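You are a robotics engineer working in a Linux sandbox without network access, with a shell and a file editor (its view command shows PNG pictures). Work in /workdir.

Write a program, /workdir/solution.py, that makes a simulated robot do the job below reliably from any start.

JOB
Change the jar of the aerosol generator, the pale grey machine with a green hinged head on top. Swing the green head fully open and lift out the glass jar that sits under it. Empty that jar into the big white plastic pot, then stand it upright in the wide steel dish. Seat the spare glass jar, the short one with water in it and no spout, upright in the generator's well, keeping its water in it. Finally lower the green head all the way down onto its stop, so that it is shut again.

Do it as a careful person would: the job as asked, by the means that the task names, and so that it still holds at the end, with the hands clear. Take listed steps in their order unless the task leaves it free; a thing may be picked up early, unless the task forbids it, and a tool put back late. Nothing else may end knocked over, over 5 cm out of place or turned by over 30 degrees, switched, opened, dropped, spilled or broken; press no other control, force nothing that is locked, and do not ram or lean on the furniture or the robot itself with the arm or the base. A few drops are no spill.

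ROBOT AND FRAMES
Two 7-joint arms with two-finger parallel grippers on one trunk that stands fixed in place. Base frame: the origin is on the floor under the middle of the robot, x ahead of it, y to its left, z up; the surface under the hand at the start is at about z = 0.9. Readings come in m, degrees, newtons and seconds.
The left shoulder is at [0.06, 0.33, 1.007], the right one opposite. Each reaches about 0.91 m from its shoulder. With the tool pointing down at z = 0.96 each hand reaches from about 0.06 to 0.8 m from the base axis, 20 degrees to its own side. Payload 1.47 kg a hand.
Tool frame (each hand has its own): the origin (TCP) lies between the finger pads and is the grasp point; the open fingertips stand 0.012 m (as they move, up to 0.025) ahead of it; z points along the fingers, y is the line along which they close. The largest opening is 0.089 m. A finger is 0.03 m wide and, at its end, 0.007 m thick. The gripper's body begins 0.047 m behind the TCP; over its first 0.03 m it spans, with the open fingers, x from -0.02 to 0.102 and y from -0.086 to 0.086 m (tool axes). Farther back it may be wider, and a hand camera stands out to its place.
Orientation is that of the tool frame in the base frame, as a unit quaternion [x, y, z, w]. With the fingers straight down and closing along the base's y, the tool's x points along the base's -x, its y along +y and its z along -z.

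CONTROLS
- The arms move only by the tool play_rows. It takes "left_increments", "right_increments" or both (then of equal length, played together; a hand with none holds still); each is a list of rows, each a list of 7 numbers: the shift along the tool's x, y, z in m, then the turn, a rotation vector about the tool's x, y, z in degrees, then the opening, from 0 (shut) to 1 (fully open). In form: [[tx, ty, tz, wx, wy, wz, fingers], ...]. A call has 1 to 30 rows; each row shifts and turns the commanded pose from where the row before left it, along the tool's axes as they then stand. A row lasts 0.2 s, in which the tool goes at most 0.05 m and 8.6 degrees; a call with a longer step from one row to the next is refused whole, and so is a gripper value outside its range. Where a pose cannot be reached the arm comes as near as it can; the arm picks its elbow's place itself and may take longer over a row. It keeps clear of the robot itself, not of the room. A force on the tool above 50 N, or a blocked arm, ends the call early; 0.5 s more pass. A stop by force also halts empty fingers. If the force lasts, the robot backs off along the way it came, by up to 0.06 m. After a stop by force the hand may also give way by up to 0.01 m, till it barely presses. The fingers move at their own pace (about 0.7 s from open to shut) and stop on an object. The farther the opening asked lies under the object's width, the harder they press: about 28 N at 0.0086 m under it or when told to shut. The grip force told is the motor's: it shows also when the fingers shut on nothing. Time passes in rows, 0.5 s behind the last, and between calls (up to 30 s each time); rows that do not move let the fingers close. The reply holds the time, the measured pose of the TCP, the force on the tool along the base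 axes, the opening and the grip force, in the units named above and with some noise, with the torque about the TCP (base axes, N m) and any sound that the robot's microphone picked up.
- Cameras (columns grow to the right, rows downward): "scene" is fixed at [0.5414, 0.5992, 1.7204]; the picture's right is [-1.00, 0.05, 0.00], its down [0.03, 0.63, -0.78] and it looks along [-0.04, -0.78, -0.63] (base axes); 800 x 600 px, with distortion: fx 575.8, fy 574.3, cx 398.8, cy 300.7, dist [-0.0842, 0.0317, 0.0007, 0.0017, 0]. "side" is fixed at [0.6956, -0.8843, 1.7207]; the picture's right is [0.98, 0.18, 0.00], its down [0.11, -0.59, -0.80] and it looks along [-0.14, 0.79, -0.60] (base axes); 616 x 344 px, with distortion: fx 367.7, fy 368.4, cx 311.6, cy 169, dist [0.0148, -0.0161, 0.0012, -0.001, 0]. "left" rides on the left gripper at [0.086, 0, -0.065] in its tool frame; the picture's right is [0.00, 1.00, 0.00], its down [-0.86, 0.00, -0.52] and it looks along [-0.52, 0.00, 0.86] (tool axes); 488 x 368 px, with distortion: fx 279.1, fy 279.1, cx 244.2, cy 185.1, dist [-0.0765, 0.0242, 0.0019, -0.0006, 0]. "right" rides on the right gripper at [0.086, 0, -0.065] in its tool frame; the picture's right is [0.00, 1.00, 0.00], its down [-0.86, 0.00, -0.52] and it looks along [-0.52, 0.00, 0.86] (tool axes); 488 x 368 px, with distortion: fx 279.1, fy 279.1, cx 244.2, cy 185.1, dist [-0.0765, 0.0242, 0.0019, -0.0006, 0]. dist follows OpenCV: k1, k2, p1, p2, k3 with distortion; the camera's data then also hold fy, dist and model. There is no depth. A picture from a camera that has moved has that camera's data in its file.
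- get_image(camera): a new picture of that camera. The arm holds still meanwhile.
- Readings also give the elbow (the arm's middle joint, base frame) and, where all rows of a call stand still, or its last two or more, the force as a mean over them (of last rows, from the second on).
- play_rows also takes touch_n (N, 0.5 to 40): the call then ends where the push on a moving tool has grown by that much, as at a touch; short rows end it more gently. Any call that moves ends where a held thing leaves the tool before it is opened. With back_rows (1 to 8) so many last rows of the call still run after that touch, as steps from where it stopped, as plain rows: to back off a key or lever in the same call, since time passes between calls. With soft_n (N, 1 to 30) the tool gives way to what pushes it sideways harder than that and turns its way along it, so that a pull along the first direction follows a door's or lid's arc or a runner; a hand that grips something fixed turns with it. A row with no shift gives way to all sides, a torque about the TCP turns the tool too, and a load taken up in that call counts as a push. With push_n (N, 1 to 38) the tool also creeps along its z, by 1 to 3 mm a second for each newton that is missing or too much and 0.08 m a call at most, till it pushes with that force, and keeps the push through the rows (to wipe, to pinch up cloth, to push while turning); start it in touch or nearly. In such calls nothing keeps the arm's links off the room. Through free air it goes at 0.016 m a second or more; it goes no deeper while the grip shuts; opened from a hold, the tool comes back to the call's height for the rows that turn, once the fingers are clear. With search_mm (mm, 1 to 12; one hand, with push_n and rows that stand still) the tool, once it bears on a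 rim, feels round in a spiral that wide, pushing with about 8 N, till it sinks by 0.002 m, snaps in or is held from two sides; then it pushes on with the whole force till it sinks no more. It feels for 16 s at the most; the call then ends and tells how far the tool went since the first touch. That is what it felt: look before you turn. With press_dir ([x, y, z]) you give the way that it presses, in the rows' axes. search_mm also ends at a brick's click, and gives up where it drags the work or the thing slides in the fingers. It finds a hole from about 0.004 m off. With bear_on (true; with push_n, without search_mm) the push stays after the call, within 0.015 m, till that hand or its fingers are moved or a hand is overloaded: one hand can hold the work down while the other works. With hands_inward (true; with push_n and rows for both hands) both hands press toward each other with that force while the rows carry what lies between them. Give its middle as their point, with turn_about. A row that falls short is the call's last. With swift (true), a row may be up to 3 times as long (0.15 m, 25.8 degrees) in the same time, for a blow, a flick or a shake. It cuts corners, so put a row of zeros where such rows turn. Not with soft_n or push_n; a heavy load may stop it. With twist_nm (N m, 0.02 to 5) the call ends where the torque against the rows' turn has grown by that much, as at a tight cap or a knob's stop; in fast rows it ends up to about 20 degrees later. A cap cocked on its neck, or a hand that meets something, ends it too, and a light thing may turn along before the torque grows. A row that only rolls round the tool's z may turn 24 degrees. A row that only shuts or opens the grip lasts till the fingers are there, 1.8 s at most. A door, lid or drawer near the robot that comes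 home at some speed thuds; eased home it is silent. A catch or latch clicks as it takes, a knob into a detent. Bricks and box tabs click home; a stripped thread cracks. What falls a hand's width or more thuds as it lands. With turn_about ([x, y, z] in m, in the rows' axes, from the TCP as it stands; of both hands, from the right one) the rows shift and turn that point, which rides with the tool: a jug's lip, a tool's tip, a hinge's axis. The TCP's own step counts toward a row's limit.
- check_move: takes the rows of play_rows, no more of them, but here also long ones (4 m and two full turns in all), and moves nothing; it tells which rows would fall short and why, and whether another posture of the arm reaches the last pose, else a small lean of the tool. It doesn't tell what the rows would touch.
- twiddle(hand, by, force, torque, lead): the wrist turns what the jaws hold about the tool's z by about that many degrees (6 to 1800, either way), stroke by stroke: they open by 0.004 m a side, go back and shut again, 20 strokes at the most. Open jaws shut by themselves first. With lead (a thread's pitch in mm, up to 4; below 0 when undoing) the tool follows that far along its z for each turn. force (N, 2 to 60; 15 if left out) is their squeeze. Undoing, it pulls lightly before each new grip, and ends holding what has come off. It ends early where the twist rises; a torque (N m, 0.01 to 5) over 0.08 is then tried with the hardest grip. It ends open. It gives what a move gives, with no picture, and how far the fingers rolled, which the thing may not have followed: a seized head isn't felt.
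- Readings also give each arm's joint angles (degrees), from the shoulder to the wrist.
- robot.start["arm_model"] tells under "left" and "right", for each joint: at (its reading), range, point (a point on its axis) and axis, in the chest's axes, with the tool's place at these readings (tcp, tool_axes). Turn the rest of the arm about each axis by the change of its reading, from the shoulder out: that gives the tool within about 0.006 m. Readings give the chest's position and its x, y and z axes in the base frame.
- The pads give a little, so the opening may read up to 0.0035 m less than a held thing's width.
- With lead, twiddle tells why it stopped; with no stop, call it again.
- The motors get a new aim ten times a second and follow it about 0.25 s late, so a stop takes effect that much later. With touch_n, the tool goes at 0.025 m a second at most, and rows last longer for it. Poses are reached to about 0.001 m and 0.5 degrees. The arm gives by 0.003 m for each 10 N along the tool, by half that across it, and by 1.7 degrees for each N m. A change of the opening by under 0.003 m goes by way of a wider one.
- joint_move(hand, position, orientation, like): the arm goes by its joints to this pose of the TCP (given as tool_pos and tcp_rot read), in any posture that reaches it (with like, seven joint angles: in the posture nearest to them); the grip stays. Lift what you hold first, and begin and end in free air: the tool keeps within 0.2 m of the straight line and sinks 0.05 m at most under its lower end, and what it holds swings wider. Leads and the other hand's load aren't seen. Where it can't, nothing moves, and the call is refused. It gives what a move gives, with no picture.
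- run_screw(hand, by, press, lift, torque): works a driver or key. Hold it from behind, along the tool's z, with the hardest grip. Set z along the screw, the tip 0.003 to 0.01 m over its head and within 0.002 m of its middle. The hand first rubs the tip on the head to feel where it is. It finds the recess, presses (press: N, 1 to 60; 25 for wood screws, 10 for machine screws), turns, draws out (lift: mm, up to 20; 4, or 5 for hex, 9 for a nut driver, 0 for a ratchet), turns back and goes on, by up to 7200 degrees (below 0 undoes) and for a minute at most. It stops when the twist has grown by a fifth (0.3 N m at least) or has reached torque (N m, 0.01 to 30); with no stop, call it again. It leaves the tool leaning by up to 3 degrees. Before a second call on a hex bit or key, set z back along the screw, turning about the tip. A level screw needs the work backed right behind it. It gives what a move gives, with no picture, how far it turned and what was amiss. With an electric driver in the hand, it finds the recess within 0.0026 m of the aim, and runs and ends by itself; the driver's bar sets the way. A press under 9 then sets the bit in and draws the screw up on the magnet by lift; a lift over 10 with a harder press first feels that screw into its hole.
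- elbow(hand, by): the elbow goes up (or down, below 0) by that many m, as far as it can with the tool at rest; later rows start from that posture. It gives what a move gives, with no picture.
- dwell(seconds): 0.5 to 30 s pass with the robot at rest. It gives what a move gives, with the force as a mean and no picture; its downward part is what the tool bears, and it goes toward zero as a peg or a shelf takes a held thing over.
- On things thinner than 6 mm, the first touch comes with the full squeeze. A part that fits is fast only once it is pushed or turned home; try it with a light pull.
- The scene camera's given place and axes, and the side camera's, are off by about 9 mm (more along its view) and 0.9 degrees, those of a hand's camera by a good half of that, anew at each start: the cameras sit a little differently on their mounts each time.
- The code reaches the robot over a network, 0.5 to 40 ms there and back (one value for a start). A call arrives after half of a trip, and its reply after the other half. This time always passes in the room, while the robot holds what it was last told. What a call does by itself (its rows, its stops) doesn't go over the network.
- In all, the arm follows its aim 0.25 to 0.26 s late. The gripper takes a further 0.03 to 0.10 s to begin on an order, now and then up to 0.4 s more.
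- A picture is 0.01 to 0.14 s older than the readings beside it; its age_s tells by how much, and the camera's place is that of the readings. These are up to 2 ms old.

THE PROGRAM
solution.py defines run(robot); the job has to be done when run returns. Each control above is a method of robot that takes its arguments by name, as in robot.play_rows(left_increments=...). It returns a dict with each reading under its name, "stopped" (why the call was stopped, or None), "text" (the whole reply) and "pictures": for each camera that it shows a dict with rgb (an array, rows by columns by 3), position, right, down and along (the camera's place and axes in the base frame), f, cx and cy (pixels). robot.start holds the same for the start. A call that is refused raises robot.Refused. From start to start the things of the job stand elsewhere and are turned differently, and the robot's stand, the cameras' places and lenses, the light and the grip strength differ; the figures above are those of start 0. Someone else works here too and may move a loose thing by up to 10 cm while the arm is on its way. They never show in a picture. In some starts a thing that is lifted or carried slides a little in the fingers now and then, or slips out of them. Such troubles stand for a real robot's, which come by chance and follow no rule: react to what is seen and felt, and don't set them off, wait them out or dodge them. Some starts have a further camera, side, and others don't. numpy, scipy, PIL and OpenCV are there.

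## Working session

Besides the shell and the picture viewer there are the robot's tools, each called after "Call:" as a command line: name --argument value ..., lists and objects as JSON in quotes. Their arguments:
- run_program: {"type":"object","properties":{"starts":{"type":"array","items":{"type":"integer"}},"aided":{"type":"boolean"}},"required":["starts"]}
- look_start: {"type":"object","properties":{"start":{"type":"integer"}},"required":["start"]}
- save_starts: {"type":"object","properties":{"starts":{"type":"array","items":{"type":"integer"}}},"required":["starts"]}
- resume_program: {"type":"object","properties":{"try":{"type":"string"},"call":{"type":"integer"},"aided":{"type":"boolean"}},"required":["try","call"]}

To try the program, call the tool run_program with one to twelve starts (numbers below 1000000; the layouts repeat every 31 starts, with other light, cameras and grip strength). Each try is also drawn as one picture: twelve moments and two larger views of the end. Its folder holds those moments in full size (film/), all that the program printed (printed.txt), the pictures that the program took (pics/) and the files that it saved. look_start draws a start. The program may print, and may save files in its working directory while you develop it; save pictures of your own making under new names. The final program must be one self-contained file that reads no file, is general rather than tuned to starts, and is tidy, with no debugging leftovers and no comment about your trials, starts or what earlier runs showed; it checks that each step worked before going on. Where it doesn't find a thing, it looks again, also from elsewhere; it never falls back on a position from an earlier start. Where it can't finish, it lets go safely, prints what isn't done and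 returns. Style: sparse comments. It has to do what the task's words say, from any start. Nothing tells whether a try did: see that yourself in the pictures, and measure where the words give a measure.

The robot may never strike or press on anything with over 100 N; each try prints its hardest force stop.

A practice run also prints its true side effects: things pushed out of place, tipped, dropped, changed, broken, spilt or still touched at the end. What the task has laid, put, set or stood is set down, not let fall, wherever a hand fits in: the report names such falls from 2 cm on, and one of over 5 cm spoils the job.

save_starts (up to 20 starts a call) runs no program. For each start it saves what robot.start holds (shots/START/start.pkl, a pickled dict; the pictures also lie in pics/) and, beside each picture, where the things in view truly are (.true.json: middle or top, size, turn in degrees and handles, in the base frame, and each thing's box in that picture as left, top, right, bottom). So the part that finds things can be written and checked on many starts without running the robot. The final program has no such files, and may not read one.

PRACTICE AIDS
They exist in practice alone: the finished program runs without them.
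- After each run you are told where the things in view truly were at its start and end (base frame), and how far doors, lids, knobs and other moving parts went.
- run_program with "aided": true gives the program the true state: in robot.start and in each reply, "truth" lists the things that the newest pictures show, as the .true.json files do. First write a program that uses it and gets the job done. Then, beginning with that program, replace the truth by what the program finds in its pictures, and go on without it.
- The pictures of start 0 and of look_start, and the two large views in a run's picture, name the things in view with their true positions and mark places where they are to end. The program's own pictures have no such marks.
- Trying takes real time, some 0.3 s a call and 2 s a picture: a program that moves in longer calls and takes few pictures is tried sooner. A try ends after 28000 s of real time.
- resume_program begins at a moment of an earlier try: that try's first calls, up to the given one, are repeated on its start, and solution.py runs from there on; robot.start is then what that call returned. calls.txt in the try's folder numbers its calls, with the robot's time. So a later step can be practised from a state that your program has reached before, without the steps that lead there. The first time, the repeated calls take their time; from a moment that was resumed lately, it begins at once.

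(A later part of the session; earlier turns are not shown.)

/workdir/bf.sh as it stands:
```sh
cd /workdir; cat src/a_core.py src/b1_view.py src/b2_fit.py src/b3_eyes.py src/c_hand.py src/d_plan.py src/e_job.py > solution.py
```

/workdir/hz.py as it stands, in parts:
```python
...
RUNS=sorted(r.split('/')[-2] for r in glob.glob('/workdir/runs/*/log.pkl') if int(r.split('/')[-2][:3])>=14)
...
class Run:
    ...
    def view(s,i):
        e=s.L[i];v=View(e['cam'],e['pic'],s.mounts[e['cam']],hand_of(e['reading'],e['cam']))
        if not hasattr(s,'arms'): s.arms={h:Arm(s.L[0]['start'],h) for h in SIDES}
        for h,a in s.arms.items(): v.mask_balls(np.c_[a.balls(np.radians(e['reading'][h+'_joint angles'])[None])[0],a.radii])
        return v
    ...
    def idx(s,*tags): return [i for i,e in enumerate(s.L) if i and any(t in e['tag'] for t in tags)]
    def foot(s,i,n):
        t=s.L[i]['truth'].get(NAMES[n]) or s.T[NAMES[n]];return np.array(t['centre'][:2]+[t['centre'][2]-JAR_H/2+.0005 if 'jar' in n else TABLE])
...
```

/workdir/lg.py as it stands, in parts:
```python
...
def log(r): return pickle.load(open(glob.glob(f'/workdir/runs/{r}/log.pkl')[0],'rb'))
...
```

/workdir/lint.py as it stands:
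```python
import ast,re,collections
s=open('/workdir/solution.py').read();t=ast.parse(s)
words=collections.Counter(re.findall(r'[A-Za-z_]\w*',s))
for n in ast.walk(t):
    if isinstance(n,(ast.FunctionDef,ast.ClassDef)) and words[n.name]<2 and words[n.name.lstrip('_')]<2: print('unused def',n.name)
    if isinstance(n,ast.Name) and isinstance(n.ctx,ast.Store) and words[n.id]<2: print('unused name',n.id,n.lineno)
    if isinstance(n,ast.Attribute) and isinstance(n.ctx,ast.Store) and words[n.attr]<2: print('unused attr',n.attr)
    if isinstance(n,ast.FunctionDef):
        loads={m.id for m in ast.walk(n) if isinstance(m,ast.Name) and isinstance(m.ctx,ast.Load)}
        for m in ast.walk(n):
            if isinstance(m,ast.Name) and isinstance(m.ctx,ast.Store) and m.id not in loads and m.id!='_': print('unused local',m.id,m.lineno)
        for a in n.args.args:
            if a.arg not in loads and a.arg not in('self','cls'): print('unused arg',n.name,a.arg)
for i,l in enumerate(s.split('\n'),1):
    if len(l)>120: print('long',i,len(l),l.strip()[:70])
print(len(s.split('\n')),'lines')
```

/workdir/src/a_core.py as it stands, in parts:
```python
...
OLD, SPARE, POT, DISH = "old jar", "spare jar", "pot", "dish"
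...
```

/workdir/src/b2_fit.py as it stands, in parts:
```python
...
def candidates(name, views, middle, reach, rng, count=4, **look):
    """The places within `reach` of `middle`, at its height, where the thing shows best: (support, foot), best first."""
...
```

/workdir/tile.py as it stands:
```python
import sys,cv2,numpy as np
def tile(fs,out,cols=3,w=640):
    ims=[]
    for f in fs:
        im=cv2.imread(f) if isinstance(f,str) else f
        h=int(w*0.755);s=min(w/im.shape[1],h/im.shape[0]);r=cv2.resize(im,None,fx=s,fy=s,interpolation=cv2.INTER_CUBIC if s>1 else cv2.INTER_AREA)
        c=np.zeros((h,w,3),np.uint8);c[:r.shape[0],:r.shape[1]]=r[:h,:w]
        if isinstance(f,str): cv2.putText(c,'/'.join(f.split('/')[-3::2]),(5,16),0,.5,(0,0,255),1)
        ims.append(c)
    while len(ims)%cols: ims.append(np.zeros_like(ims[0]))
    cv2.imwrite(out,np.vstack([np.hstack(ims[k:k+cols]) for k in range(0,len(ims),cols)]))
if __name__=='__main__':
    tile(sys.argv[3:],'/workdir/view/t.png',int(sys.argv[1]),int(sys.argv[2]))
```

```bash
cd /workdir; cat src/b3_eyes.py src/c_hand.py src/d_plan.py
```

```text
# ---------------------------------------------------------------- looking

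class Eyes:
    # The support that a thing needs where it is expected; elsewhere it needs CLEARLY times as much.
    SURE = {POT: 0.18, DISH: 0.21, OLD: 0.3, SPARE: 0.3}
    CLEARLY = 1.4

    def __init__(self, job):
        self.job, self.room, self.rng = job, job.room, job.rng
        pictures = job.robot.start["pictures"]
        self.mounts = {camera: np.zeros(6) for camera in pictures}
        self.start_views = [self.view(camera, picture) for camera, picture in pictures.items()]
        self.calibrated = False
        self.axes = dict.fromkeys(SIZES, np.eye(3))

    def view(self, camera, picture):
        hands = {hand.side: (hand.pose, hand.opening) for hand in self.job.hands}
        view = View(camera, picture, self.mounts[camera], hands.get(camera))
        for hand in self.job.hands:
            view.mask_balls(hand.balls())
        return view

    def take(self, camera):
        return self.view(camera, self.job.robot.get_image(camera=camera)["pictures"][camera])

    def take_fixed(self):
        return [self.take(camera) for camera in self.mounts if camera not in SIDES]

    def water(self, name):
        return None if name == OLD and self.job.emptied else WATER_LEVEL

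    def spot_generator(self, views):
        middle, fit = max(map(spot_head, views), key=lambda spot: spot[1])
        if fit > 0.35:
            self.room.generator = Generator([middle[0] - PLATE[:, 0].mean(), middle[1], TABLE + WELL_H], 0.0)
        return fit > 0.35

    def locate_generator(self, views):
        middles = [middle for middle, fit in map(spot_head, views) if fit > 0.4]
        if not middles:
            return False
        gen = self.room.generator
        gen.well[:2] = np.median(middles, 0) - [PLATE[:, 0].mean(), 0]
        gen, (on_head, _) = fit_generator(views, gen, np.array([0.02, 0.02, 0.0001, 5, 3]), (8, 4, 2.5, 2))
        if on_head > 60:
            self.room.generator, self.room.feet[OLD] = gen, gen.well
        return on_head > 60

    def survey(self, views):
        """Finds the things of the job and the clutter in pictures from all round; gives what didn't show."""
        room = self.room
        if not self.calibrated:
            calibrate(views + self.start_views, self.mounts)
            views = views + [view for view in self.start_views if view.hand]
            self.calibrated = self.locate_generator(views)
        if not self.calibrated:
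            return "generator"
        for name in (POT, DISH):
            score, foot = self.on_table(name, views)[0]
            if score < self.CLEARLY * self.SURE[name]:
                return name
            room.feet[name] = foot
        # The jars look alike, so the one whose place is known has to be accounted for first.
        for name in sorted((OLD, SPARE), key=lambda jar: jar not in room.feet):
            foot = room.feet.get(name)
            covered = foot is not None and in_well(foot) and room.generator.angle < HEAD_OPEN / 2
            if not (covered or foot is not None and self.near(name, views) or self.anywhere(name, views)):
                return name
        room.set_clutter(clutter_heights(views, room.generator, room.feet))
        return None

    def on_table(self, name, views):
        middle = vec(*self.room.generator.point([-0.29, 0, 0])[:2], TABLE)
        return candidates(name, views, middle, (0.32, 0.66), self.rng, 5, water=self.water(name))

    def credible(self, name, score, foot):
        """Not the place of the other jar, nor, unless it shows clearly, that of something else."""
        other = self.room.feet.get({OLD: SPARE, SPARE: OLD}.get(name))
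        if other is not None and np.linalg.norm(foot - other) < 0.05:
            return False
        return (score > 1.8 * self.SURE[name] or self.room.clutter is None
                or self.room.distance((foot + UP * 0.06)[None], (name, "head"))[0] > 0.015)

    def anywhere(self, name, views):
        """Looks for a jar on the table, in the dish and in the well, whose ring hides much of it."""
        feet, water, needed = self.room.feet, self.water(name), self.CLEARLY * self.SURE[name]
        found = self.on_table(name, views)
        dish, well = feet[DISH] + UP * DISH_FLOOR, self.room.generator.well
        for place, reach, hidden in ((dish, 0.04, 0.0), (well, 0.004, 0.17)):
            score, foot = candidates(name, views, place, (reach, reach), self.rng, 1, water=water)[0]
            found.append((score + hidden, foot))
        found = [(score, foot, np.eye(3)) for score, foot in found if self.credible(name, score, foot)]
        if not any(score > needed + 0.08 or score > needed and in_well(foot) for score, foot, _ in found):
            found = [fit_leaning(name, views, foot, self.rng, water) for _, foot, _ in found]
        for score, foot, axes in sorted(found, key=lambda item: -item[0]):
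            if score > needed and axes[2, 2] > np.cos(np.radians(25)):
                feet[name], self.axes[name] = foot, axes
                return True
        return False

    def near(self, name, views):
        """Looks for a thing at and round its last place."""
        sure, look = self.SURE[name], dict(axes=self.axes[name], water=self.water(name))
        best, place = candidates(name, views, self.room.feet[name], (0.004, 0.004), self.rng, 1, **look)[0]
        if best < self.CLEARLY * sure:
            for score, foot in candidates(name, views, self.room.feet[name], (0.12, 0.12), self.rng, **look):
                if score > max(1.15 * sure, best + 0.04) and self.credible(name, score, foot):
                    best, place = score, foot
        if best > sure:
            self.room.feet[name] = place
        return best > sure

    def find(self, name, hand):
        views = [self.take(hand.side)]
        if hand.grasp:
            self.held(hand, views[0])
            views += self.take_fixed()
        return self.near(name, views)

    def head(self, hand):
        view, gen = self.take(hand.side), self.room.generator
        angle, spread = head_angle(view, gen), np.array([0.0015, 0.0015, 0.0007, 0.4, 3])
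        fits = [fit_generator([view], Generator(gen.well, gen.yaw, angle + off), spread, (5, 2.5, 2))
                for off in (0, -4, 4)]
        gen, (on_head, _) = max(fits, key=lambda fit: fit[1][0])
        if on_head > 15:
            self.room.generator = gen
        return on_head > 15

    def well(self, hand):
        gen = self.room.generator
        gen.well = vec(*gen.well[:2], TABLE + WELL_H)
        spread = np.array([0.003, 0.003, 0.0002, 0.3, 0.1])
        gen, (_, on_ring) = fit_generator([self.take(hand.side)], gen, spread, (5, 2.5, 2))
        if on_ring > 25:
            self.room.generator = gen
        return self.room.generator.well

    def held(self, hand, view=None, standing=False):
        """Sees how the jar sits in the fingers."""
        grasp, rim, _ = fit_held(view or self.take(hand.side), hand.pose, hand.grasp, self.rng, standing)
        if rim > 0.3:
            hand.grasp = grasp

    def shows_water(self, hand):
        return fit_held(self.take(hand.side), hand.pose, hand.grasp, self.rng, False)[2] > 0.55


# ---------------------------------------------------------------- one hand

class Hand:
    PARKED = np.radians([-42.0, -26.0, -15.0, 84.0, -9.0, 116.0, 10.0])

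    def __init__(self, job, side):
        self.job, self.robot, self.side = job, job.robot, side
        self.arm = Arm(job.robot.start, side)
        self.fingers = 1.0
        self.aim = self.pose
        self.parked = False
        self.grasp = None

    def read(self, name):
        return np.array(self.job.reading[f"{self.side}_{name}"], float)

    @property
    def pose(self):
        return self.read("tool_pos"), Rotation.from_quat(self.read("tcp_rot")).as_matrix()

    @property
    def q(self):
        return np.radians(self.read("joint angles"))

    @property
    def opening(self):
        return float(self.read("opening"))

    @property
    def azimuth(self):
        across = self.aim[1][:, 1]
        return float(np.degrees(np.arctan2(across[0], -across[1])))

    @property
    def foot(self):
        return self.aim[0] - self.grasp.pose(0.0, self.azimuth)[0]

    def balls(self, q=None):
        return np.c_[self.arm.balls((self.q if q is None else q)[None])[0], self.arm.radii]

    def shifted(self, shift):
        return self.aim[0] + shift, self.aim[1]

    def backed(self, distance):
        return self.shifted(-self.aim[1][:, 2] * distance)

    def call(self, control, **arguments):
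        self.job.reading = control(**arguments)
        if self.grasp and self.opening < 2 * JAR_R - 0.007:
            self.grasp, self.aim = None, self.pose
            raise Slipped
        return self.job.reading["stopped"]

    def rest(self, seconds=0.5):
        self.call(self.robot.dwell, seconds=seconds)

    def play(self, rows, **options):
        return self.call(self.robot.play_rows, **{self.side + "_increments": rows}, **options)

    def set_fingers(self, width):
        self.fingers = float(np.clip(width / MAX_OPENING, 0, 1))
        self.play([[0, 0, 0, 0, 0, 0, self.fingers]] * 3)

    def feel_down(self):
        """Feels round under a light push for the hole that the held thing has just missed."""
        self.play([[0, 0, 0, 0, 0, 0, self.fingers]] * 3, push_n=5, search_mm=6, press_dir=(-UP @ self.aim[1]).tolist())
        self.aim = self.pose

    def raise_elbow(self):
        if self.call(self.robot.elbow, hand=self.side, by=0.3):
            self.aim = self.pose

    def rows(self, path, step, degrees):
        count = steps_for(path, step, degrees)
        times = np.linspace(0, 1, count + 1)
        if count > 2:
            pace = np.r_[0.3, 0.7, np.ones(count - 1), 0.7, 0.3]
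            times = np.r_[0, np.cumsum(pace)] / pace.sum()
        poses = [self.aim] + [path(t) for t in times[1:]]
        rows = []
        for a, b in zip(poses, poses[1:]):
            piece = line(a, b)
            parts = steps_for(piece, 0.049, 8.5)
            for k in range(parts):
                (p0, r0), (p1, r1) = piece(k / parts), piece((k + 1) / parts)
                row = [*(r0.T @ (p1 - p0)), *np.degrees(rotvec(r0.T @ r1)), self.fingers]
                rows.append(([float(v) for v in row], (p1, r1)))
        return rows

    def move(self, path, step=0.03, degrees=6.0, touch=None):
        """Follows a path (or goes straight to a pose); tells whether it got to the end."""
        rows = self.rows(path if callable(path) else line(self.aim, path), step, degrees)
        options = {"touch_n": touch} if touch else {}
        for k in range(0, len(rows), 30):
            stopped = self.play([row for row, _ in rows[k:k + 30]], **options)
            self.aim = rows[k:k + 30][-1][1]
            p, rot = self.pose
            if (stopped or "out of reach" in self.job.reading["text"] or np.linalg.norm(p - self.aim[0]) > 0.012
                    or np.linalg.norm(rotvec(rot.T @ self.aim[1])) > 0.1):
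                self.rest()
                self.aim = self.pose
                return False
        if np.linalg.norm(self.read("ft_force")) < 5:
            # Small errors would add up from move to move.
            self.aim = self.pose[0], self.aim[1]
        return True

    def must(self, path, **options):
        if not self.move(path, **options):
            raise Failure(f"the {self.side} arm was stopped on its way")

    def carrying(self, foot, azimuth=None):
        return self.grasp.carry(self.foot, self.azimuth, foot, self.azimuth if azimuth is None else azimuth)

    def travel(self, plan):
        self.parked = False
        for name in ("via", "entry"):
            if not self.move((plan[name], plan[name + " axes"]), step=0.045, degrees=8.0):
                return False
            self.raise_elbow()
        return not plan["descent"] or self.move(self.shifted(-UP * plan["descent"]))


# ---------------------------------------------------------------- ways of doing each step

class Planner:
    POUR_TILT = 118.0
    STAND_OFF = 0.09

    def __init__(self, job):
        self.job, self.room, self.rng = job, job.room, job.rng

    def plans(self, hand, count, other_parked, **choices):
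        other = self.job.other(hand)
        others = np.r_[other.balls(other.PARKED if other_parked and not other.parked else None), MAST_BALLS]
        choices = {name: np.broadcast_to(v, (count,) + np.shape(v)[1:]) for name, v in choices.items()}
        return Plans(hand.arm, self.room, others, np.tile(hand.q, (count, 1)), **choices)

    def travel(self, hand, goal, count, descent=0.0, other_parked=True, **choices):
        """Ways to the goal poses by a random waypoint, with the elbow raised there and over the goal."""
        entry = np.broadcast_to(goal[0] + UP * descent, (count, 3)), np.broadcast_to(goal[1], (count, 3, 3))
        p, rot = line(hand.aim, entry)(0.5)
        noise = self.rng.normal(size=(count, 5)) * self.rng.uniform(0, 1, (count, 1))
        p[:, 2] = np.maximum(p[:, 2], self.rng.uniform(1.12, 1.3, count))
        via = (p + noise[:, :3] * [0.1, 0.12, 0.03],
               turn(UP, noise[:, 3] * 150) @ rot @ turn([0, 1, 0], noise[:, 4] * 35))
        plans = self.plans(hand, count, other_parked, descent=descent, **choices)
        plans.choices.update({"via": via[0], "via axes": via[1], "entry": entry[0], "entry axes": entry[1]})
        plans.follow(line(hand.aim, via), 1.8, leaving=True)
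        plans.keep(count * 2 // 3)
        plans.raise_elbow()
        plans.follow(line((plans["via"], plans["via axes"]), (plans["entry"], plans["entry axes"])), 1.8)
        plans.keep(count // 3)
        plans.raise_elbow()
        entry = plans["entry"], plans["entry axes"]
        plans.follow(line(entry, (entry[0] - UP * descent, entry[1])))
        return plans

    def park(self, hand):
        plans = self.travel(hand, hand.arm.pose(hand.PARKED[None]), 240, other_parked=False)
        plans.extra += 0.3 * np.linalg.norm(plans.q - hand.PARKED, axis=1)
        return plans.best()

    def unwind(self, hand):
        """A way to some free pose in which the joints are less wound up."""
        count = 600
        share = self.rng.uniform(0.3, 1.0, (count, 1))
        places, axes = hand.arm.pose(hand.q + (hand.PARKED - hand.q) * share + self.rng.normal(0, 0.3, (count, 7)))
        places[:, 2] = np.maximum(places[:, 2], 1.2)
        plans = self.travel(hand, (places, axes), count, other_parked=False)
        plans.extra += np.linalg.norm(plans.q - hand.PARKED, axis=1)
        return plans.best()

    def view(self, hand, place, azimuth, pitch):
        count = 300
        off = self.rng.normal(size=(count, 4)) * self.rng.uniform(0, 1, (count, 1))
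        pose = place + off[:, :3] * [0.04, 0.04, 0.02], facing(azimuth + off[:, 3] * 12, pitch)
        plans = self.travel(hand, pose, count, other_parked=False, off=np.linalg.norm(off, axis=1))
        plans.extra += 0.5 * plans["off"]
        return plans.best()

    def head(self, stop, hand, chosen=None):
        gen = self.room.generator
        view, near = gen.view_pose(gen.angle), gen.pinch_pose(gen.angle, 0.05)
        plans = self.plans(hand, 1, False) if chosen else self.travel(hand, view, 300)
        for path in (line(view, near), line(near, gen.pinch_pose(gen.angle)), gen.swing(gen.angle, stop),
                     line(gen.pinch_pose(stop), gen.view_pose(stop))):
            plans.follow(path, ignore=("head",))
        return plans.best()

    def errand(self, name, hand, chosen=None):
        """Picking up a jar and all that is still to do with it; with `chosen`, by that grasp from close by."""
        gen, foot = self.room.generator, self.room.feet[name]
        near = (name, DISH) if np.linalg.norm(foot - self.room.feet[DISH]) < DISH_R else (name,)
        if chosen:
            plans = self.plans(hand, 1, False, pick=chosen["pick"], pitch=chosen["pitch"])
            plans.follow(line(hand.aim, Grasp(chosen["pitch"]).pose(foot, chosen["pick"], 0.1)), leaving=True)
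        else:
            count = 1200
            pick = gen.yaw + self.rng.uniform(-1, 1, count) * (38 if in_well(foot) else 160)
            pitch = self.rng.uniform(25, 36, count)
            plans = self.travel(hand, Grasp(pitch).pose(foot, pick, 0.1), count, 0.1, pick=pick, pitch=pitch)
        grasp = Grasp(plans["pitch"])
        plans.follow(line(grasp.pose(foot, plans["pick"], 0.1), grasp.pose(foot, plans["pick"])), ignore=near)
        plans.extra += 0.002 * (plans["pitch"] - 31) ** 2
        plans.keep(100)
        plans.choices.update(foot=np.tile(foot, (len(plans.q), 1)), azimuth=plans["pick"])
        self.carry(plans, foot + UP * CLEAR, plans["pick"], name, low=True)
        self.carry(plans, gen.door(plans["pick"]) if in_well(foot) else above(foot), plans["pick"], name, low=True)
        plans.keep(50)
        return self.onward(plans, name)

    def holding(self, hand):
        return self.plans(hand, 1, False, pitch=hand.grasp.pitch, foot=hand.foot[None], azimuth=hand.azimuth)

    def onward(self, plans, name):
        if name == SPARE:
            return self.seat(plans, name)
        if not self.job.emptied:
            self.pour(plans, self.room.feet[POT])
        return self.set_down(plans, self.room.feet[DISH] + UP * DISH_FLOOR, name)

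    def carry(self, plans, foot, azimuth, *ignore, low=False):
        foot = np.broadcast_to(foot, plans["foot"].shape)
        path = Grasp(plans["pitch"]).carry(plans["foot"], plans["azimuth"], foot, azimuth)
        plans.follow(path, ignore=ignore, loaded=True if low else "clear")
        plans.choices.update(foot=foot, azimuth=azimuth)

    def pour(self, plans, pot):
        count = plans.branch(900)
        plans.choices.update(pour=plans["azimuth"] + self.rng.uniform(-150, 150, count),
                             aside=self.rng.uniform(-75, 75, count))
        self.carry(plans, above(pot, plans["pour"], self.STAND_OFF + JAR_R), plans["pour"], OLD)
        plans.keep(400)
        plans.raise_elbow(ignore=(OLD,), loaded=True)
        self.carry(plans, pour_foot(pot, plans["pour"], plans["aside"]), plans["pour"], OLD, low=True)
        for a, b in ((0.0, self.POUR_TILT), (self.POUR_TILT, 0.0)):
            grasp = Grasp(plans["pitch"])
            plans.follow(lambda t: grasp.pouring(pot, plans["pour"], plans["aside"], a + (b - a) * t),
                         ignore=(OLD,), loaded=True)
            plans.keep(40)
        self.carry(plans, above(plans["foot"]), plans["pour"], OLD, low=True)

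    def set_down(self, plans, place, name):
        count = plans.branch(560)
        plans.choices["down"] = plans["azimuth"] + self.rng.uniform(-170, 170, count)
        self.carry(plans, above(place, plans["down"], self.STAND_OFF), plans["down"], name)
        plans.keep(200)
        plans.raise_elbow(ignore=(name,), loaded=True)
        self.carry(plans, above(place), plans["down"], name)
        self.carry(plans, place, plans["down"], name, DISH, low=True)
        grasp = Grasp(plans["pitch"])
        left = grasp.pose(place, plans["down"], 0.1)
        plans.follow(line(grasp.pose(place, plans["down"]), left), ignore=(name, DISH))
        plans.follow(line(left, (left[0] + UP * 0.07, left[1])), ignore=(name, DISH))
        return plans.best()

    def seat(self, plans, name):
        gen = self.room.generator
        count = plans.branch(400)
        azimuth = plans.choices["seat"] = gen.yaw + self.rng.uniform(-40, 40, count)
        self.carry(plans, gen.door(azimuth), azimuth, name)
        plans.raise_elbow(ignore=(name,), loaded=True)
        self.carry(plans, gen.well + UP * CLEAR, azimuth, name, low=True)
        self.carry(plans, gen.well, azimuth, name, low=True)
        grasp = Grasp(plans["pitch"])
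        plans.follow(line(grasp.pose(gen.well, azimuth), grasp.pose(gen.well, azimuth, 0.1)), ignore=(name,))
        return plans.best()
```

```bash
cd /workdir; cat lg.py; cat hz.py; ls runs | tail -12; python - <<'E'
import lg
L=lg.log('029_start131')
for i,e in enumerate(L):
    if e.get('cam'): print(i,e['n'],e['tag'],e['cam'])
E
```

```text
import pickle,cv2,numpy as np,glob
from tile import tile
def log(r): return pickle.load(open(glob.glob(f'/workdir/runs/{r}/log.pkl')[0],'rb'))
def bgr(e): return np.ascontiguousarray((e['pic'] if 'pic' in e else e)['rgb'][:,:,::-1])
def lab(im,t):
    im=im.copy();cv2.putText(im,str(t),(5,16),0,.5,(0,0,255),1);return im
if __name__=='__main__':
    import sys
    L=log(sys.argv[1]);idx=[int(a) for a in sys.argv[4:]]
    tile([lab(bgr(L[i]),f"{i} {L[i]['tag'][-28:]}") for i in idx],'/workdir/view/t.png',int(sys.argv[2]),int(sys.argv[3]))
"""offline harness"""
import pickle,glob,os,sys,time,numpy as np,cv2
from lg import log,lab
from tile import tile
np.set_printoptions(precision=4,suppress=True,linewidth=200)
exec(''.join(open(f).read() for f in ['/workdir/src/a_core.py']+sorted(glob.glob('/workdir/src/b*.py'))))
RUNS=sorted(r.split('/')[-2] for r in glob.glob('/workdir/runs/*/log.pkl') if int(r.split('/')[-2][:3])>=14)
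NAMES={POT:'waste water pot',DISH:'steel parts dish',SPARE:'spare jar',OLD:'generator jar'}
def hand_of(rd,c): return ((np.array(rd[c+'_tool_pos']),Rotation.from_quat(rd[c+'_tcp_rot']).as_matrix()),rd[c+'_opening']) if c in SIDES else None
class Run:
    def __init__(s,name,cal=True):
        s.name=name;s.L=L=log(name);st=L[0]['start'];s.mounts={c:np.zeros(6) for c in st['pictures']}
        f=f'/workdir/runs/{name}/mounts.pkl'
        if cal and os.path.exists(f):
            for c,m in pickle.load(open(f,'rb')).items(): s.mounts[c][:]=m
        s.T=L[-1]['truth'];s.W=np.array(s.T['well of the generator']['top'],float)
        s.ns=next((i for i,e in enumerate(L) if i and not e['tag'].startswith(('survey','get_bearings','gb.'))),len(L))
    def start(s):
        st=s.L[0]['start'];return [View(c,p,s.mounts[c],hand_of(st,c)) for c,p in st['pictures'].items()]
    def view(s,i):
        e=s.L[i];v=View(e['cam'],e['pic'],s.mounts[e['cam']],hand_of(e['reading'],e['cam']))
        if not hasattr(s,'arms'): s.arms={h:Arm(s.L[0]['start'],h) for h in SIDES}
        for h,a in s.arms.items(): v.mask_balls(np.c_[a.balls(np.radians(e['reading'][h+'_joint angles'])[None])[0],a.radii])
        return v
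    def survey(s): return [s.view(i) for i in range(1,s.ns)]
    def idx(s,*tags): return [i for i,e in enumerate(s.L) if i and any(t in e['tag'] for t in tags)]
    def foot(s,i,n):
        t=s.L[i]['truth'].get(NAMES[n]) or s.T[NAMES[n]];return np.array(t['centre'][:2]+[t['centre'][2]-JAR_H/2+.0005 if 'jar' in n else TABLE])
def img(v,gain=True):
    r=v.rgb*(220/np.percentile(v.rgb,98) if gain else 1);return np.ascontiguousarray(r.clip(0,255).astype(np.uint8)[:,:,::-1])
def draw(im,v,pts,col=(0,0,255),k=1):
    for p in v.project(np.reshape(pts,(-1,3))):
        if abs(p).max()<5000: cv2.circle(im,tuple(int(x) for x in ((p+.5)*k-.5)*16),10,col,-1,cv2.LINE_AA,4)
    return im
027_start123
027_start134
027_start135
028_start123
029_start124
029_start125
029_start126
029_start128
029_start129
029_start130
029_start131
029_start132
1 9 survey.look_round.take_fixed.take scene
2 10 survey.look_round.take_fixed.take side
3 15 survey.look_round.take left
4 20 survey.look_round.take left
5 25 survey.look_round.take left
6 30 survey.look_round.take left
7 39 survey.look_round.take right
8 44 survey.look_round.take right
9 49 survey.look_round.take right
10 54 survey.look_round.take right
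11 63 swing_head.see_head.head.take left
12 65 swing_head.pinch.see_head.head.take left
13 82 swing_head.see_head.head.take left
14 88 handle.take.close_in.look_for_jar.find.take left
15 90 handle.take.close_in.look_for_jar.find.take left
16 93 handle.take.close_in.held.take left
17 95 handle.lift.held.take left
18 102 handle.survey.look_round.take_fixed.take scene
19 103 handle.survey.look_round.take_fixed.take side
20 108 handle.survey.look_round.take left
21 113 handle.survey.look_round.take left
22 118 handle.survey.look_round.take left
23 123 handle.survey.look_round.take left
24 132 handle.survey.look_round.take right
25 137 handle.survey.look_round.take right
26 142 handle.survey.look_round.take right
27 147 handle.survey.look_round.take right
28 157 handle.take.close_in.look_for_jar.find.take left
29 159 handle.take.close_in.look_for_jar.find.take left
30 162 handle.take.close_in.held.take left
31 164 handle.lift.held.take left
32 166 handle.lift.held.take left
33 169 handle.empty.still_there.find.take left
34 170 handle.empty.still_there.find.take_fixed.take scene
35 171 handle.empty.still_there.find.take_fixed.take side
36 173 handle.empty.still_there.find.take left
37 174 handle.empty.still_there.find.take_fixed.take scene
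38 175 handle.empty.still_there.find.take_fixed.take side
39 182 handle.empty.shows_water.take left
40 183 handle.stand_in_dish.held.take left
41 186 handle.stand_in_dish.still_there.find.take left
42 187 handle.stand_in_dish.still_there.find.take_fixed.take scene
43 188 handle.stand_in_dish.still_there.find.take_fixed.take side
44 191 handle.stand_in_dish.still_there.find.take left
45 192 handle.stand_in_dish.still_there.find.take_fixed.take scene
46 193 handle.stand_in_dish.still_there.find.take_fixed.take side
47 199 handle.look_for_jar.find.take left
48 207 handle.take.close_in.look_for_jar.find.take left
49 209 handle.take.close_in.look_for_jar.find.take left
50 212 handle.take.close_in.held.take left
51 214 handle.lift.held.take left
52 216 handle.lift.held.take left
53 219 handle.seat.bring_over_well.held.take left
54 220 handle.seat.bring_over_well.well.take left
55 222 handle.seat.bring_over_well.held.take left
56 228 handle.look_for_jar.find.take left
57 234 swing_head.see_head.head.take left
58 236 swing_head.pinch.see_head.head.take left
59 254 swing_head.see_head.head.take left
```

```bash
cd /workdir; python lg.py 029_start131 3 488 16 17 44 47 56 59; python - <<'E'
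import lg
L=lg.log('029_start131')
for i in (44,47,48):
    e=L[i];print(i,{k:v for k,v in e['truth'].items() if k in('generator jar','steel parts dish')}); print(e['feet'])
E
```

```text
44 {'generator jar': {'name': 'generator jar', 'centre': [0.285, 0.112, 1.011], 'size': [0.068, 0.068, 0.079], 'yaw': 174.0, 'tilt': 0, 'foot_top_z': [0.971, 1.05], 'held': True}, 'steel parts dish': {'name': 'steel parts dish', 'centre': [0.286, 0.111, 0.921], 'size': [0.15, 0.146, 0.042], 'yaw': -134.0, 'tilt': 0, 'foot_top_z': [0.9, 0.942], 'held': False}}
{'pot': array([ 0.32628499, -0.13341443,  0.9       ]), 'dish': array([0.28481515, 0.11123595, 0.9       ]), 'spare jar': array([0.29204265, 0.39068306, 0.9       ]), 'old jar': array([0.70473255, 0.2575119 , 0.99906389])}
47 {'generator jar': {'name': 'generator jar', 'centre': [0.285, 0.111, 0.953], 'size': [0.068, 0.068, 0.079], 'yaw': 174.0, 'tilt': 0, 'foot_top_z': [0.914, 0.993], 'held': False}, 'steel parts dish': {'name': 'steel parts dish', 'centre': [0.286, 0.111, 0.921], 'size': [0.15, 0.146, 0.042], 'yaw': -134.0, 'tilt': 0, 'foot_top_z': [0.9, 0.942], 'held': False}}
{'pot': array([ 0.32628499, -0.13341443,  0.9       ]), 'dish': array([0.28528272, 0.11157182, 0.9       ]), 'spare jar': array([0.29204265, 0.39068306, 0.9       ]), 'old jar': array([0.28503087, 0.11187661, 0.914     ])}
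48 {'generator jar': {'name': 'generator jar', 'centre': [0.285, 0.111, 0.953], 'size': [0.068, 0.068, 0.079], 'yaw': 174.0, 'tilt': 0, 'foot_top_z': [0.914, 0.993], 'held': False}, 'steel parts dish': {'name': 'steel parts dish', 'centre': [0.286, 0.111, 0.921], 'size': [0.15, 0.146, 0.042], 'yaw': -134.0, 'tilt': 0, 'foot_top_z': [0.9, 0.942], 'held': False}}
{'pot': array([ 0.32628499, -0.13341443,  0.9       ]), 'dish': array([0.28528272, 0.11157182, 0.9       ]), 'spare jar': array([0.29204265, 0.39068306, 0.9       ]), 'old jar': array([0.29794208, 0.1246828 , 0.914     ])}
```

View /workdir/view/t.png

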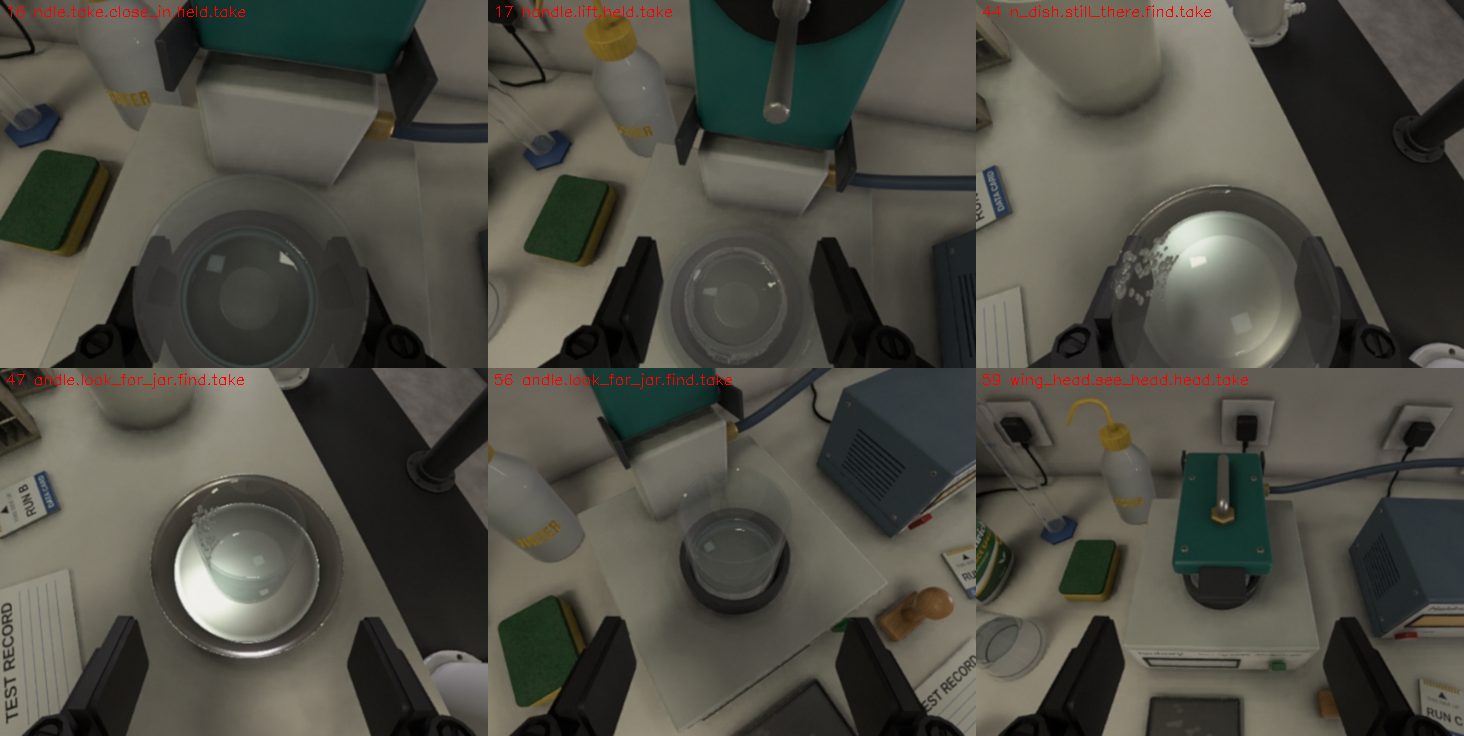

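```bash
cd /workdir; cat dev_wrap.py; cat t_m.py | head -40
```

```text
import pickle,time,sys
np.set_printoptions(precision=4,suppress=True,linewidth=200)
NAMES={POT:'waste water pot',DISH:'steel parts dish',SPARE:'spare jar',OLD:'generator jar'}
def stack():
    f=sys._getframe(2);n=[]
    while f:
        if f.f_code.co_name not in('run','<lambda>','<genexpr>','call','play','must','<module>','_run_code','_run_module_code','run_path','_run_module_as_main','w','f'): n.append(f.f_code.co_name)
        f=f.f_back
    return '.'.join(n[::-1])
class Spy:
    def __init__(s,r):
        s.r=r;s.start=r.start;s.Refused=r.Refused;s.T={};s.log=[];s.last=r.start;s.job=None;s.n=0;s.upd(r.start)
        s.log.append(dict(tag='start',start={k:v for k,v in r.start.items()},truth=dict(s.T)))
    def upd(s,r):
        for t in r.get('truth',[]):
            o=s.T.get(t['name'])
            held=s.job and any(h.grasp for h in s.job.hands) and 'jar' in t['name']
            if o and 'centre' in t and t['name'] not in('generator head','memory card','lab bottle','cap') and not held and np.linalg.norm(np.subtract(t['centre'],o['centre']))>.004 and not('jar' in t['name'] and o.get('held')):
                print('!! MOVED',t['name'],o['centre'],t['centre'],t.get('tilt'),'t',s.last['time_s'],'call',s.n)
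            s.T[t['name']]=dict(t,held=bool(held))
    def foot(s,n):
        t=s.T.get(NAMES[n])
        return np.array(t['centre'][:2]+[t['centre'][2]-JAR_H/2+.0005 if 'jar' in n else TABLE]) if t else np.full(3,np.nan)
    def get_image(s,camera):
        r=s.r.get_image(camera=camera);s.n+=1;s.upd(r);g=[h.grasp for h in s.job.hands if h.grasp]
        s.log.append(dict(tag=stack(),n=s.n,cam=camera,pic=r['pictures'][camera],truth=dict(s.T),seen=[t['name'] for t in r.get('truth',[])],reading={k:v for k,v in s.last.items() if k not in('pictures','truth','arm_model')},grasp=g and dict(vars(g[0])),
            feet=dict(s.job.room.feet),gen=s.job.room.generator and dict(vars(s.job.room.generator)),jar=s.job.jar,emptied=s.job.emptied))
        return r
    def __getattr__(s,name):
        def f(**k):
            r=getattr(s.r,name)(**k);s.n+=1
            if 'time_s' in r: s.last=r
            s.upd(r)
            extra=[l for l in r['text'].split('\n') if l and not l.startswith(('left_','right_','time_s','chest','left joints','right joints')) and l!=r['stopped'] and not(name=='elbow' and 'out of reach' in l)]
            if (r['stopped'] and 'as much as was asked' not in r['stopped']) or [e for e in extra if 'as much as was' not in e and('heard' in e or 'press_home' not in stack())]:
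                side='left' if 'left_increments' in k or k.get('hand')=='left' else 'right';st=r['stopped'] or ''
                print(' *',s.n,stack(),'t',r['time_s'],side[0],r[side+'_tool_pos'],'op',r[side+'_opening'],'TOUCH' if 'as much as was asked' in st else st[:75],[e[:90] for e in extra if 'as much as was' not in e])
            return r
        return f
def spy_method(cls,name,show):
    o=getattr(cls,name)
    def w(self,*a,**k):
        r=o(self,*a,**k);show(self,r,*a);return r
    setattr(cls,name,w)
def pl(b): return '%.1f %s %s'%(b['cost'],b['worst'].round(1).tolist(),' '.join('%s%d'%(k[:3],b[k]) for k in('pitch','pick','pour','aside','down','seat') if k in b))
def mm(v): return (np.asarray(v)*1e3).round(1).tolist()
def big(v,lim): return np.abs(v).max()>lim
spy_method(Job,'reach',lambda j,r,*a:r[1]['cost']>2.5 and print('reach',j.robot.n,r[0].side,pl(r[1])))
spy_method(Job,'planned',lambda j,r,*a:r['cost']>2.5 and print('onward',j.robot.n,pl(r)))
spy_method(Job,'pinch',lambda j,r,h:(not r or abs(h.read('ft_force')).max()>5) and print('  pinch',j.robot.n,r,h.opening,h.read('ft_force')))
spy_method(Job,'press_home',lambda j,r,h,st:r or print('  press',j.robot.n,r))
spy_method(Job,'lower',lambda j,r,*a:abs(r)>.003 and print('  lower',j.robot.n,'%.1f mm'%(r*1000)))
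spy_method(Job,'look_round',lambda j,r,*a:sum(v.hand is not None for v in r)<8 and print('  views',[v.camera[0] for v in r]))
spy_method(Planner,'unwind',lambda j,r,*a:print('  UNWIND',j.job.robot.n,pl(r)))
def true_gen(s):
    t=s.T.get('well of the generator');h=s.T.get('generator head')
    return Generator(t['top'] if t else [np.nan]*3,0,h['now'] if h else np.nan)
def d_survey(e,r,views):
    s=e.job.robot;o={n[:3]:f-s.foot(n) for n,f in e.room.feet.items()};o['gen']=e.room.generator.well-true_gen(s).well;jar=e.job.jar
    if r or big(list(o.values()),.003) or s.n>100: print('  survey',s.n,r,{k:mm(v) for k,v in o.items() if big(v,.002)},'tilt',s.T.get(NAMES[jar],{}).get('tilt'),round(np.degrees(np.arccos(min(1,e.axes[jar][2,2])))))
spy_method(Eyes,'survey',d_survey)
def d_find(e,r,n,h):
    s=e.job.robot;d=e.room.feet[n]-s.foot(n)
    if not r or big(d,.005 if n in RIMS else .0035): print('  find',s.n,n,r,mm(d))
spy_method(Eyes,'find',d_find)
def d_head(e,r,h):
    s=e.job.robot;t=true_gen(s);g=e.room.generator
    d=g.head_point(PINCH,g.angle)-t.head_point(PINCH,t.angle)
    if not r or big(d,.0025): print('  head',s.n,r,mm(d),round(g.angle,1),t.angle)
spy_method(Eyes,'head',d_head)
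def held_err(e,h):
    s=e.job.robot;t=s.T.get(NAMES[e.job.jar]);g=h.grasp
    if not t: return np.zeros(3),0,0
    p,rot=h.pose;az=h.azimuth;tilt=np.degrees(np.arctan2(-rot[2,2],rot[:,2]@heading(az)))-g.pitch
    return p-turn(heading(az+90),tilt)@(g.ahead*heading(az)+(g.height-.0393)*UP)-t['centre'],tilt,t['tilt']
def d_held(e,r,h,*a):
    d,tilt,tt=held_err(e,h)
    if big(d[:2],.003) or abs(d[2])>.004 or abs(abs(tilt)-tt)>3 or abs(h.grasp.height-GRIP_HEIGHT)>.008 and not getattr(e,'told',0): print('  held',e.job.robot.n,mm(d),'h %.0f tilt %.0f/%d'%(h.grasp.height*1e3,tilt,tt));e.told=1
spy_method(Eyes,'held',d_held)
spy_method(Eyes,'well',lambda e,r,h:big(r-true_gen(e.job.robot).well,.0017) and print('  well',e.job.robot.n,mm(r-true_gen(e.job.robot).well)))
_init=Job.__init__
def init(j,r): _init(j,r);r.job=j
Job.__init__=init
_run=run
def run(robot):
    s=Spy(robot);t=time.process_time()
    try: _run(s)
    finally:
        pickle.dump(s.log,open('log.pkl','wb'));pickle.dump(s.job.eyes.mounts,open('mounts.pkl','wb'));print('cpu %.0f'%(time.process_time()-t),'pics',len(s.log))
"""support at the true place / best false place / support left at a place 8 cm off, for every find"""
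from hz import *
rng=np.random.default_rng(0);S={}
for r in sys.argv[1:] or [r for r in RUNS if int(r[:3])>=17 and r!='020_start8']:
    R=Run(r);L=R.L;look=0
    for i in R.idx('find'):
        e=L[i]
        if e['cam'] not in SIDES: continue
        n=POT if 'empty' in e['tag'] else DISH if 'dish.still' in e['tag'] else e['jar'];V=[R.view(i)]
        k=i+1
        while k<len(L) and 'take_fixed' in L[k]['tag'] and 'find' in L[k]['tag']: V.append(R.view(k));k+=1
        f=R.foot(i,n);w=None if n==OLD and e['emptied'] else WATER_LEVEL
        a,p=candidates(n,V,f,(.004,.004),rng,1,water=w)[0];b=max([s for s,q in candidates(n,V,f,(.12,.12),rng,water=w) if np.linalg.norm(q-f)>.012]+[0])
        c=max(candidates(n,V,f+heading(rng.uniform(0,360))*rng.uniform(.04,.1),(.004,.004),rng,1,water=w)[0][0] for _ in range(3))
        near=np.linalg.norm((V[0].hand[0][0]-f)[:2])<.07
        S.setdefault((n,'well' if in_well(f) else 'dish' if f[2]>.905 else '',bool(near)),[]).append((a,b,c,a-b,np.linalg.norm(p-f)*1e3))
for k,v in sorted(S.items()): v=np.array(v);print(k,len(v),'true min %.2f med %.2f | false max %.2f | stale max %.2f | margin min %.2f | err max %.1f'%(v[:,0].min(),np.median(v[:,0]),v[:,1].max(),v[:,2].max(),v[:,3].min(),v[:,4].max()))
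```

```bash
cd /workdir; cat > t_dish.py <<'E'
from hz import *
rng=np.random.default_rng(0)
for r in [r for r in RUNS if int(r[:3])>=21]:
    try: R=Run(r)
    except Exception as ex: continue
    L=R.L
    for i in R.idx('handle.look_for_jar'):
        e=L[i]
        if e['jar']!=OLD or not e['emptied']: continue
        V=[R.view(i)];f=R.foot(i,OLD);f0=e['feet'][OLD]
        a,p=candidates(OLD,V,f0,(.004,.004),rng,1,water=None)[0]
        c=[(s,q) for s,q in candidates(OLD,V,f0,(.12,.12),rng,water=None) if np.linalg.norm(q-f)>.012]
        b,q=c[0] if c else (0,f)
        print(r,i,'true %.2f (%.0f mm) false %.2f (%.0f mm)'%(a,np.linalg.norm(p-f)*1e3,b,np.linalg.norm(q-f)*1e3),'<<<' if a<.45 else '')
E
python t_dish.py
```

```text
021_start10 32 true 0.44 (1 mm) false 0.24 (36 mm) <<<
021_start11 32 true 0.63 (3 mm) false 0.20 (116 mm) 
021_start14 32 true 0.56 (3 mm) false 0.22 (111 mm) 
021_start15 32 true 0.52 (3 mm) false 0.27 (28 mm) 
021_start16 32 true 0.59 (2 mm) false 0.15 (117 mm) 
021_start17 32 true 0.64 (3 mm) false 0.16 (107 mm) 
022_start12 32 true 0.61 (3 mm) false 0.17 (106 mm) 
022_start18 32 true 0.49 (3 mm) false 0.29 (34 mm) 
022_start2 32 true 0.59 (3 mm) false 0.16 (122 mm) 
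022_start4 32 true 0.60 (2 mm) false 0.17 (88 mm) 
022_start8 40 true 0.40 (2 mm) false 0.27 (43 mm) <<<
022_start9 32 true 0.55 (3 mm) false 0.20 (33 mm) 
023_start19 33 true 0.59 (1 mm) false 0.24 (123 mm) 
023_start20 33 true 0.60 (1 mm) false 0.16 (116 mm) 
023_start21 33 true 0.48 (1 mm) false 0.18 (116 mm) 
023_start23 33 true 0.62 (1 mm) false 0.23 (153 mm) 
023_start24 33 true 0.59 (3 mm) false 0.16 (104 mm) 
023_start25 33 true 0.59 (2 mm) false 0.17 (114 mm) 
023_start6 33 true 0.58 (2 mm) false 0.18 (143 mm) 
023_start8 33 true 0.43 (1 mm) false 0.23 (30 mm) <<<
025_start101 33 true 0.43 (2 mm) false 0.28 (24 mm) <<<
025_start102 33 true 0.63 (1 mm) false 0.11 (131 mm) 
025_start103 33 true 0.58 (1 mm) false 0.28 (37 mm) 
025_start104 33 true 0.38 (0 mm) false 0.32 (37 mm) <<<
025_start26 33 true 0.63 (1 mm) false 0.18 (128 mm) 
025_start28 33 true 0.54 (2 mm) false 0.17 (113 mm) 
025_start30 33 true 0.61 (3 mm) false 0.23 (161 mm) 
025_start54 33 true 0.58 (3 mm) false 0.25 (157 mm) 
026_start105 28 true 0.54 (0 mm) false 0.12 (125 mm) 
026_start106 28 true 0.59 (2 mm) false 0.23 (116 mm) 
026_start107 28 true 0.55 (1 mm) false 0.23 (115 mm) 
026_start115 28 true 0.63 (1 mm) false 0.24 (31 mm) 
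027_start119 57 true 0.61 (2 mm) false 0.19 (33 mm) 
027_start121 58 true 0.51 (4 mm) false 0.24 (33 mm) 
027_start123 33 true 0.60 (3 mm) false 0.14 (111 mm) 
027_start134 33 true 0.61 (1 mm) false 0.21 (119 mm) 
027_start135 33 true 0.52 (2 mm) false 0.18 (118 mm) 
029_start124 33 true 0.61 (2 mm) false 0.18 (105 mm) 
029_start125 33 true 0.62 (0 mm) false 0.20 (34 mm) 
029_start126 33 true 0.61 (1 mm) false 0.19 (65 mm) 
029_start128 33 true 0.49 (3 mm) false 0.17 (116 mm) 
029_start129 33 true 0.58 (1 mm) false 0.22 (86 mm) 
029_start130 33 true 0.57 (2 mm) false 0.23 (38 mm) 
029_start131 47 true 0.35 (3 mm) false 0.32 (21 mm) <<<
029_start132 33 true 0.44 (1 mm) false 0.15 (115 mm) <<<
```

```bash
cd /workdir; sh bf.sh; python lint.py; wc -l solution.py; grep -n "open(\|pickle\|truth\|import " solution.py; free -m
```

```text
unused def __getitem__
unused def _glare
1715 lines
1714 solution.py
2:from contextlib import suppress
4:import cv2
5:import numpy as np
6:from scipy import ndimage
7:from scipy.optimize import least_squares
8:from scipy.spatial.transform import Rotation
               total        used        free      shared  buff/cache   available
Mem:            3984         369        2117          13        1728        3615
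Swap:              0           0           0
```

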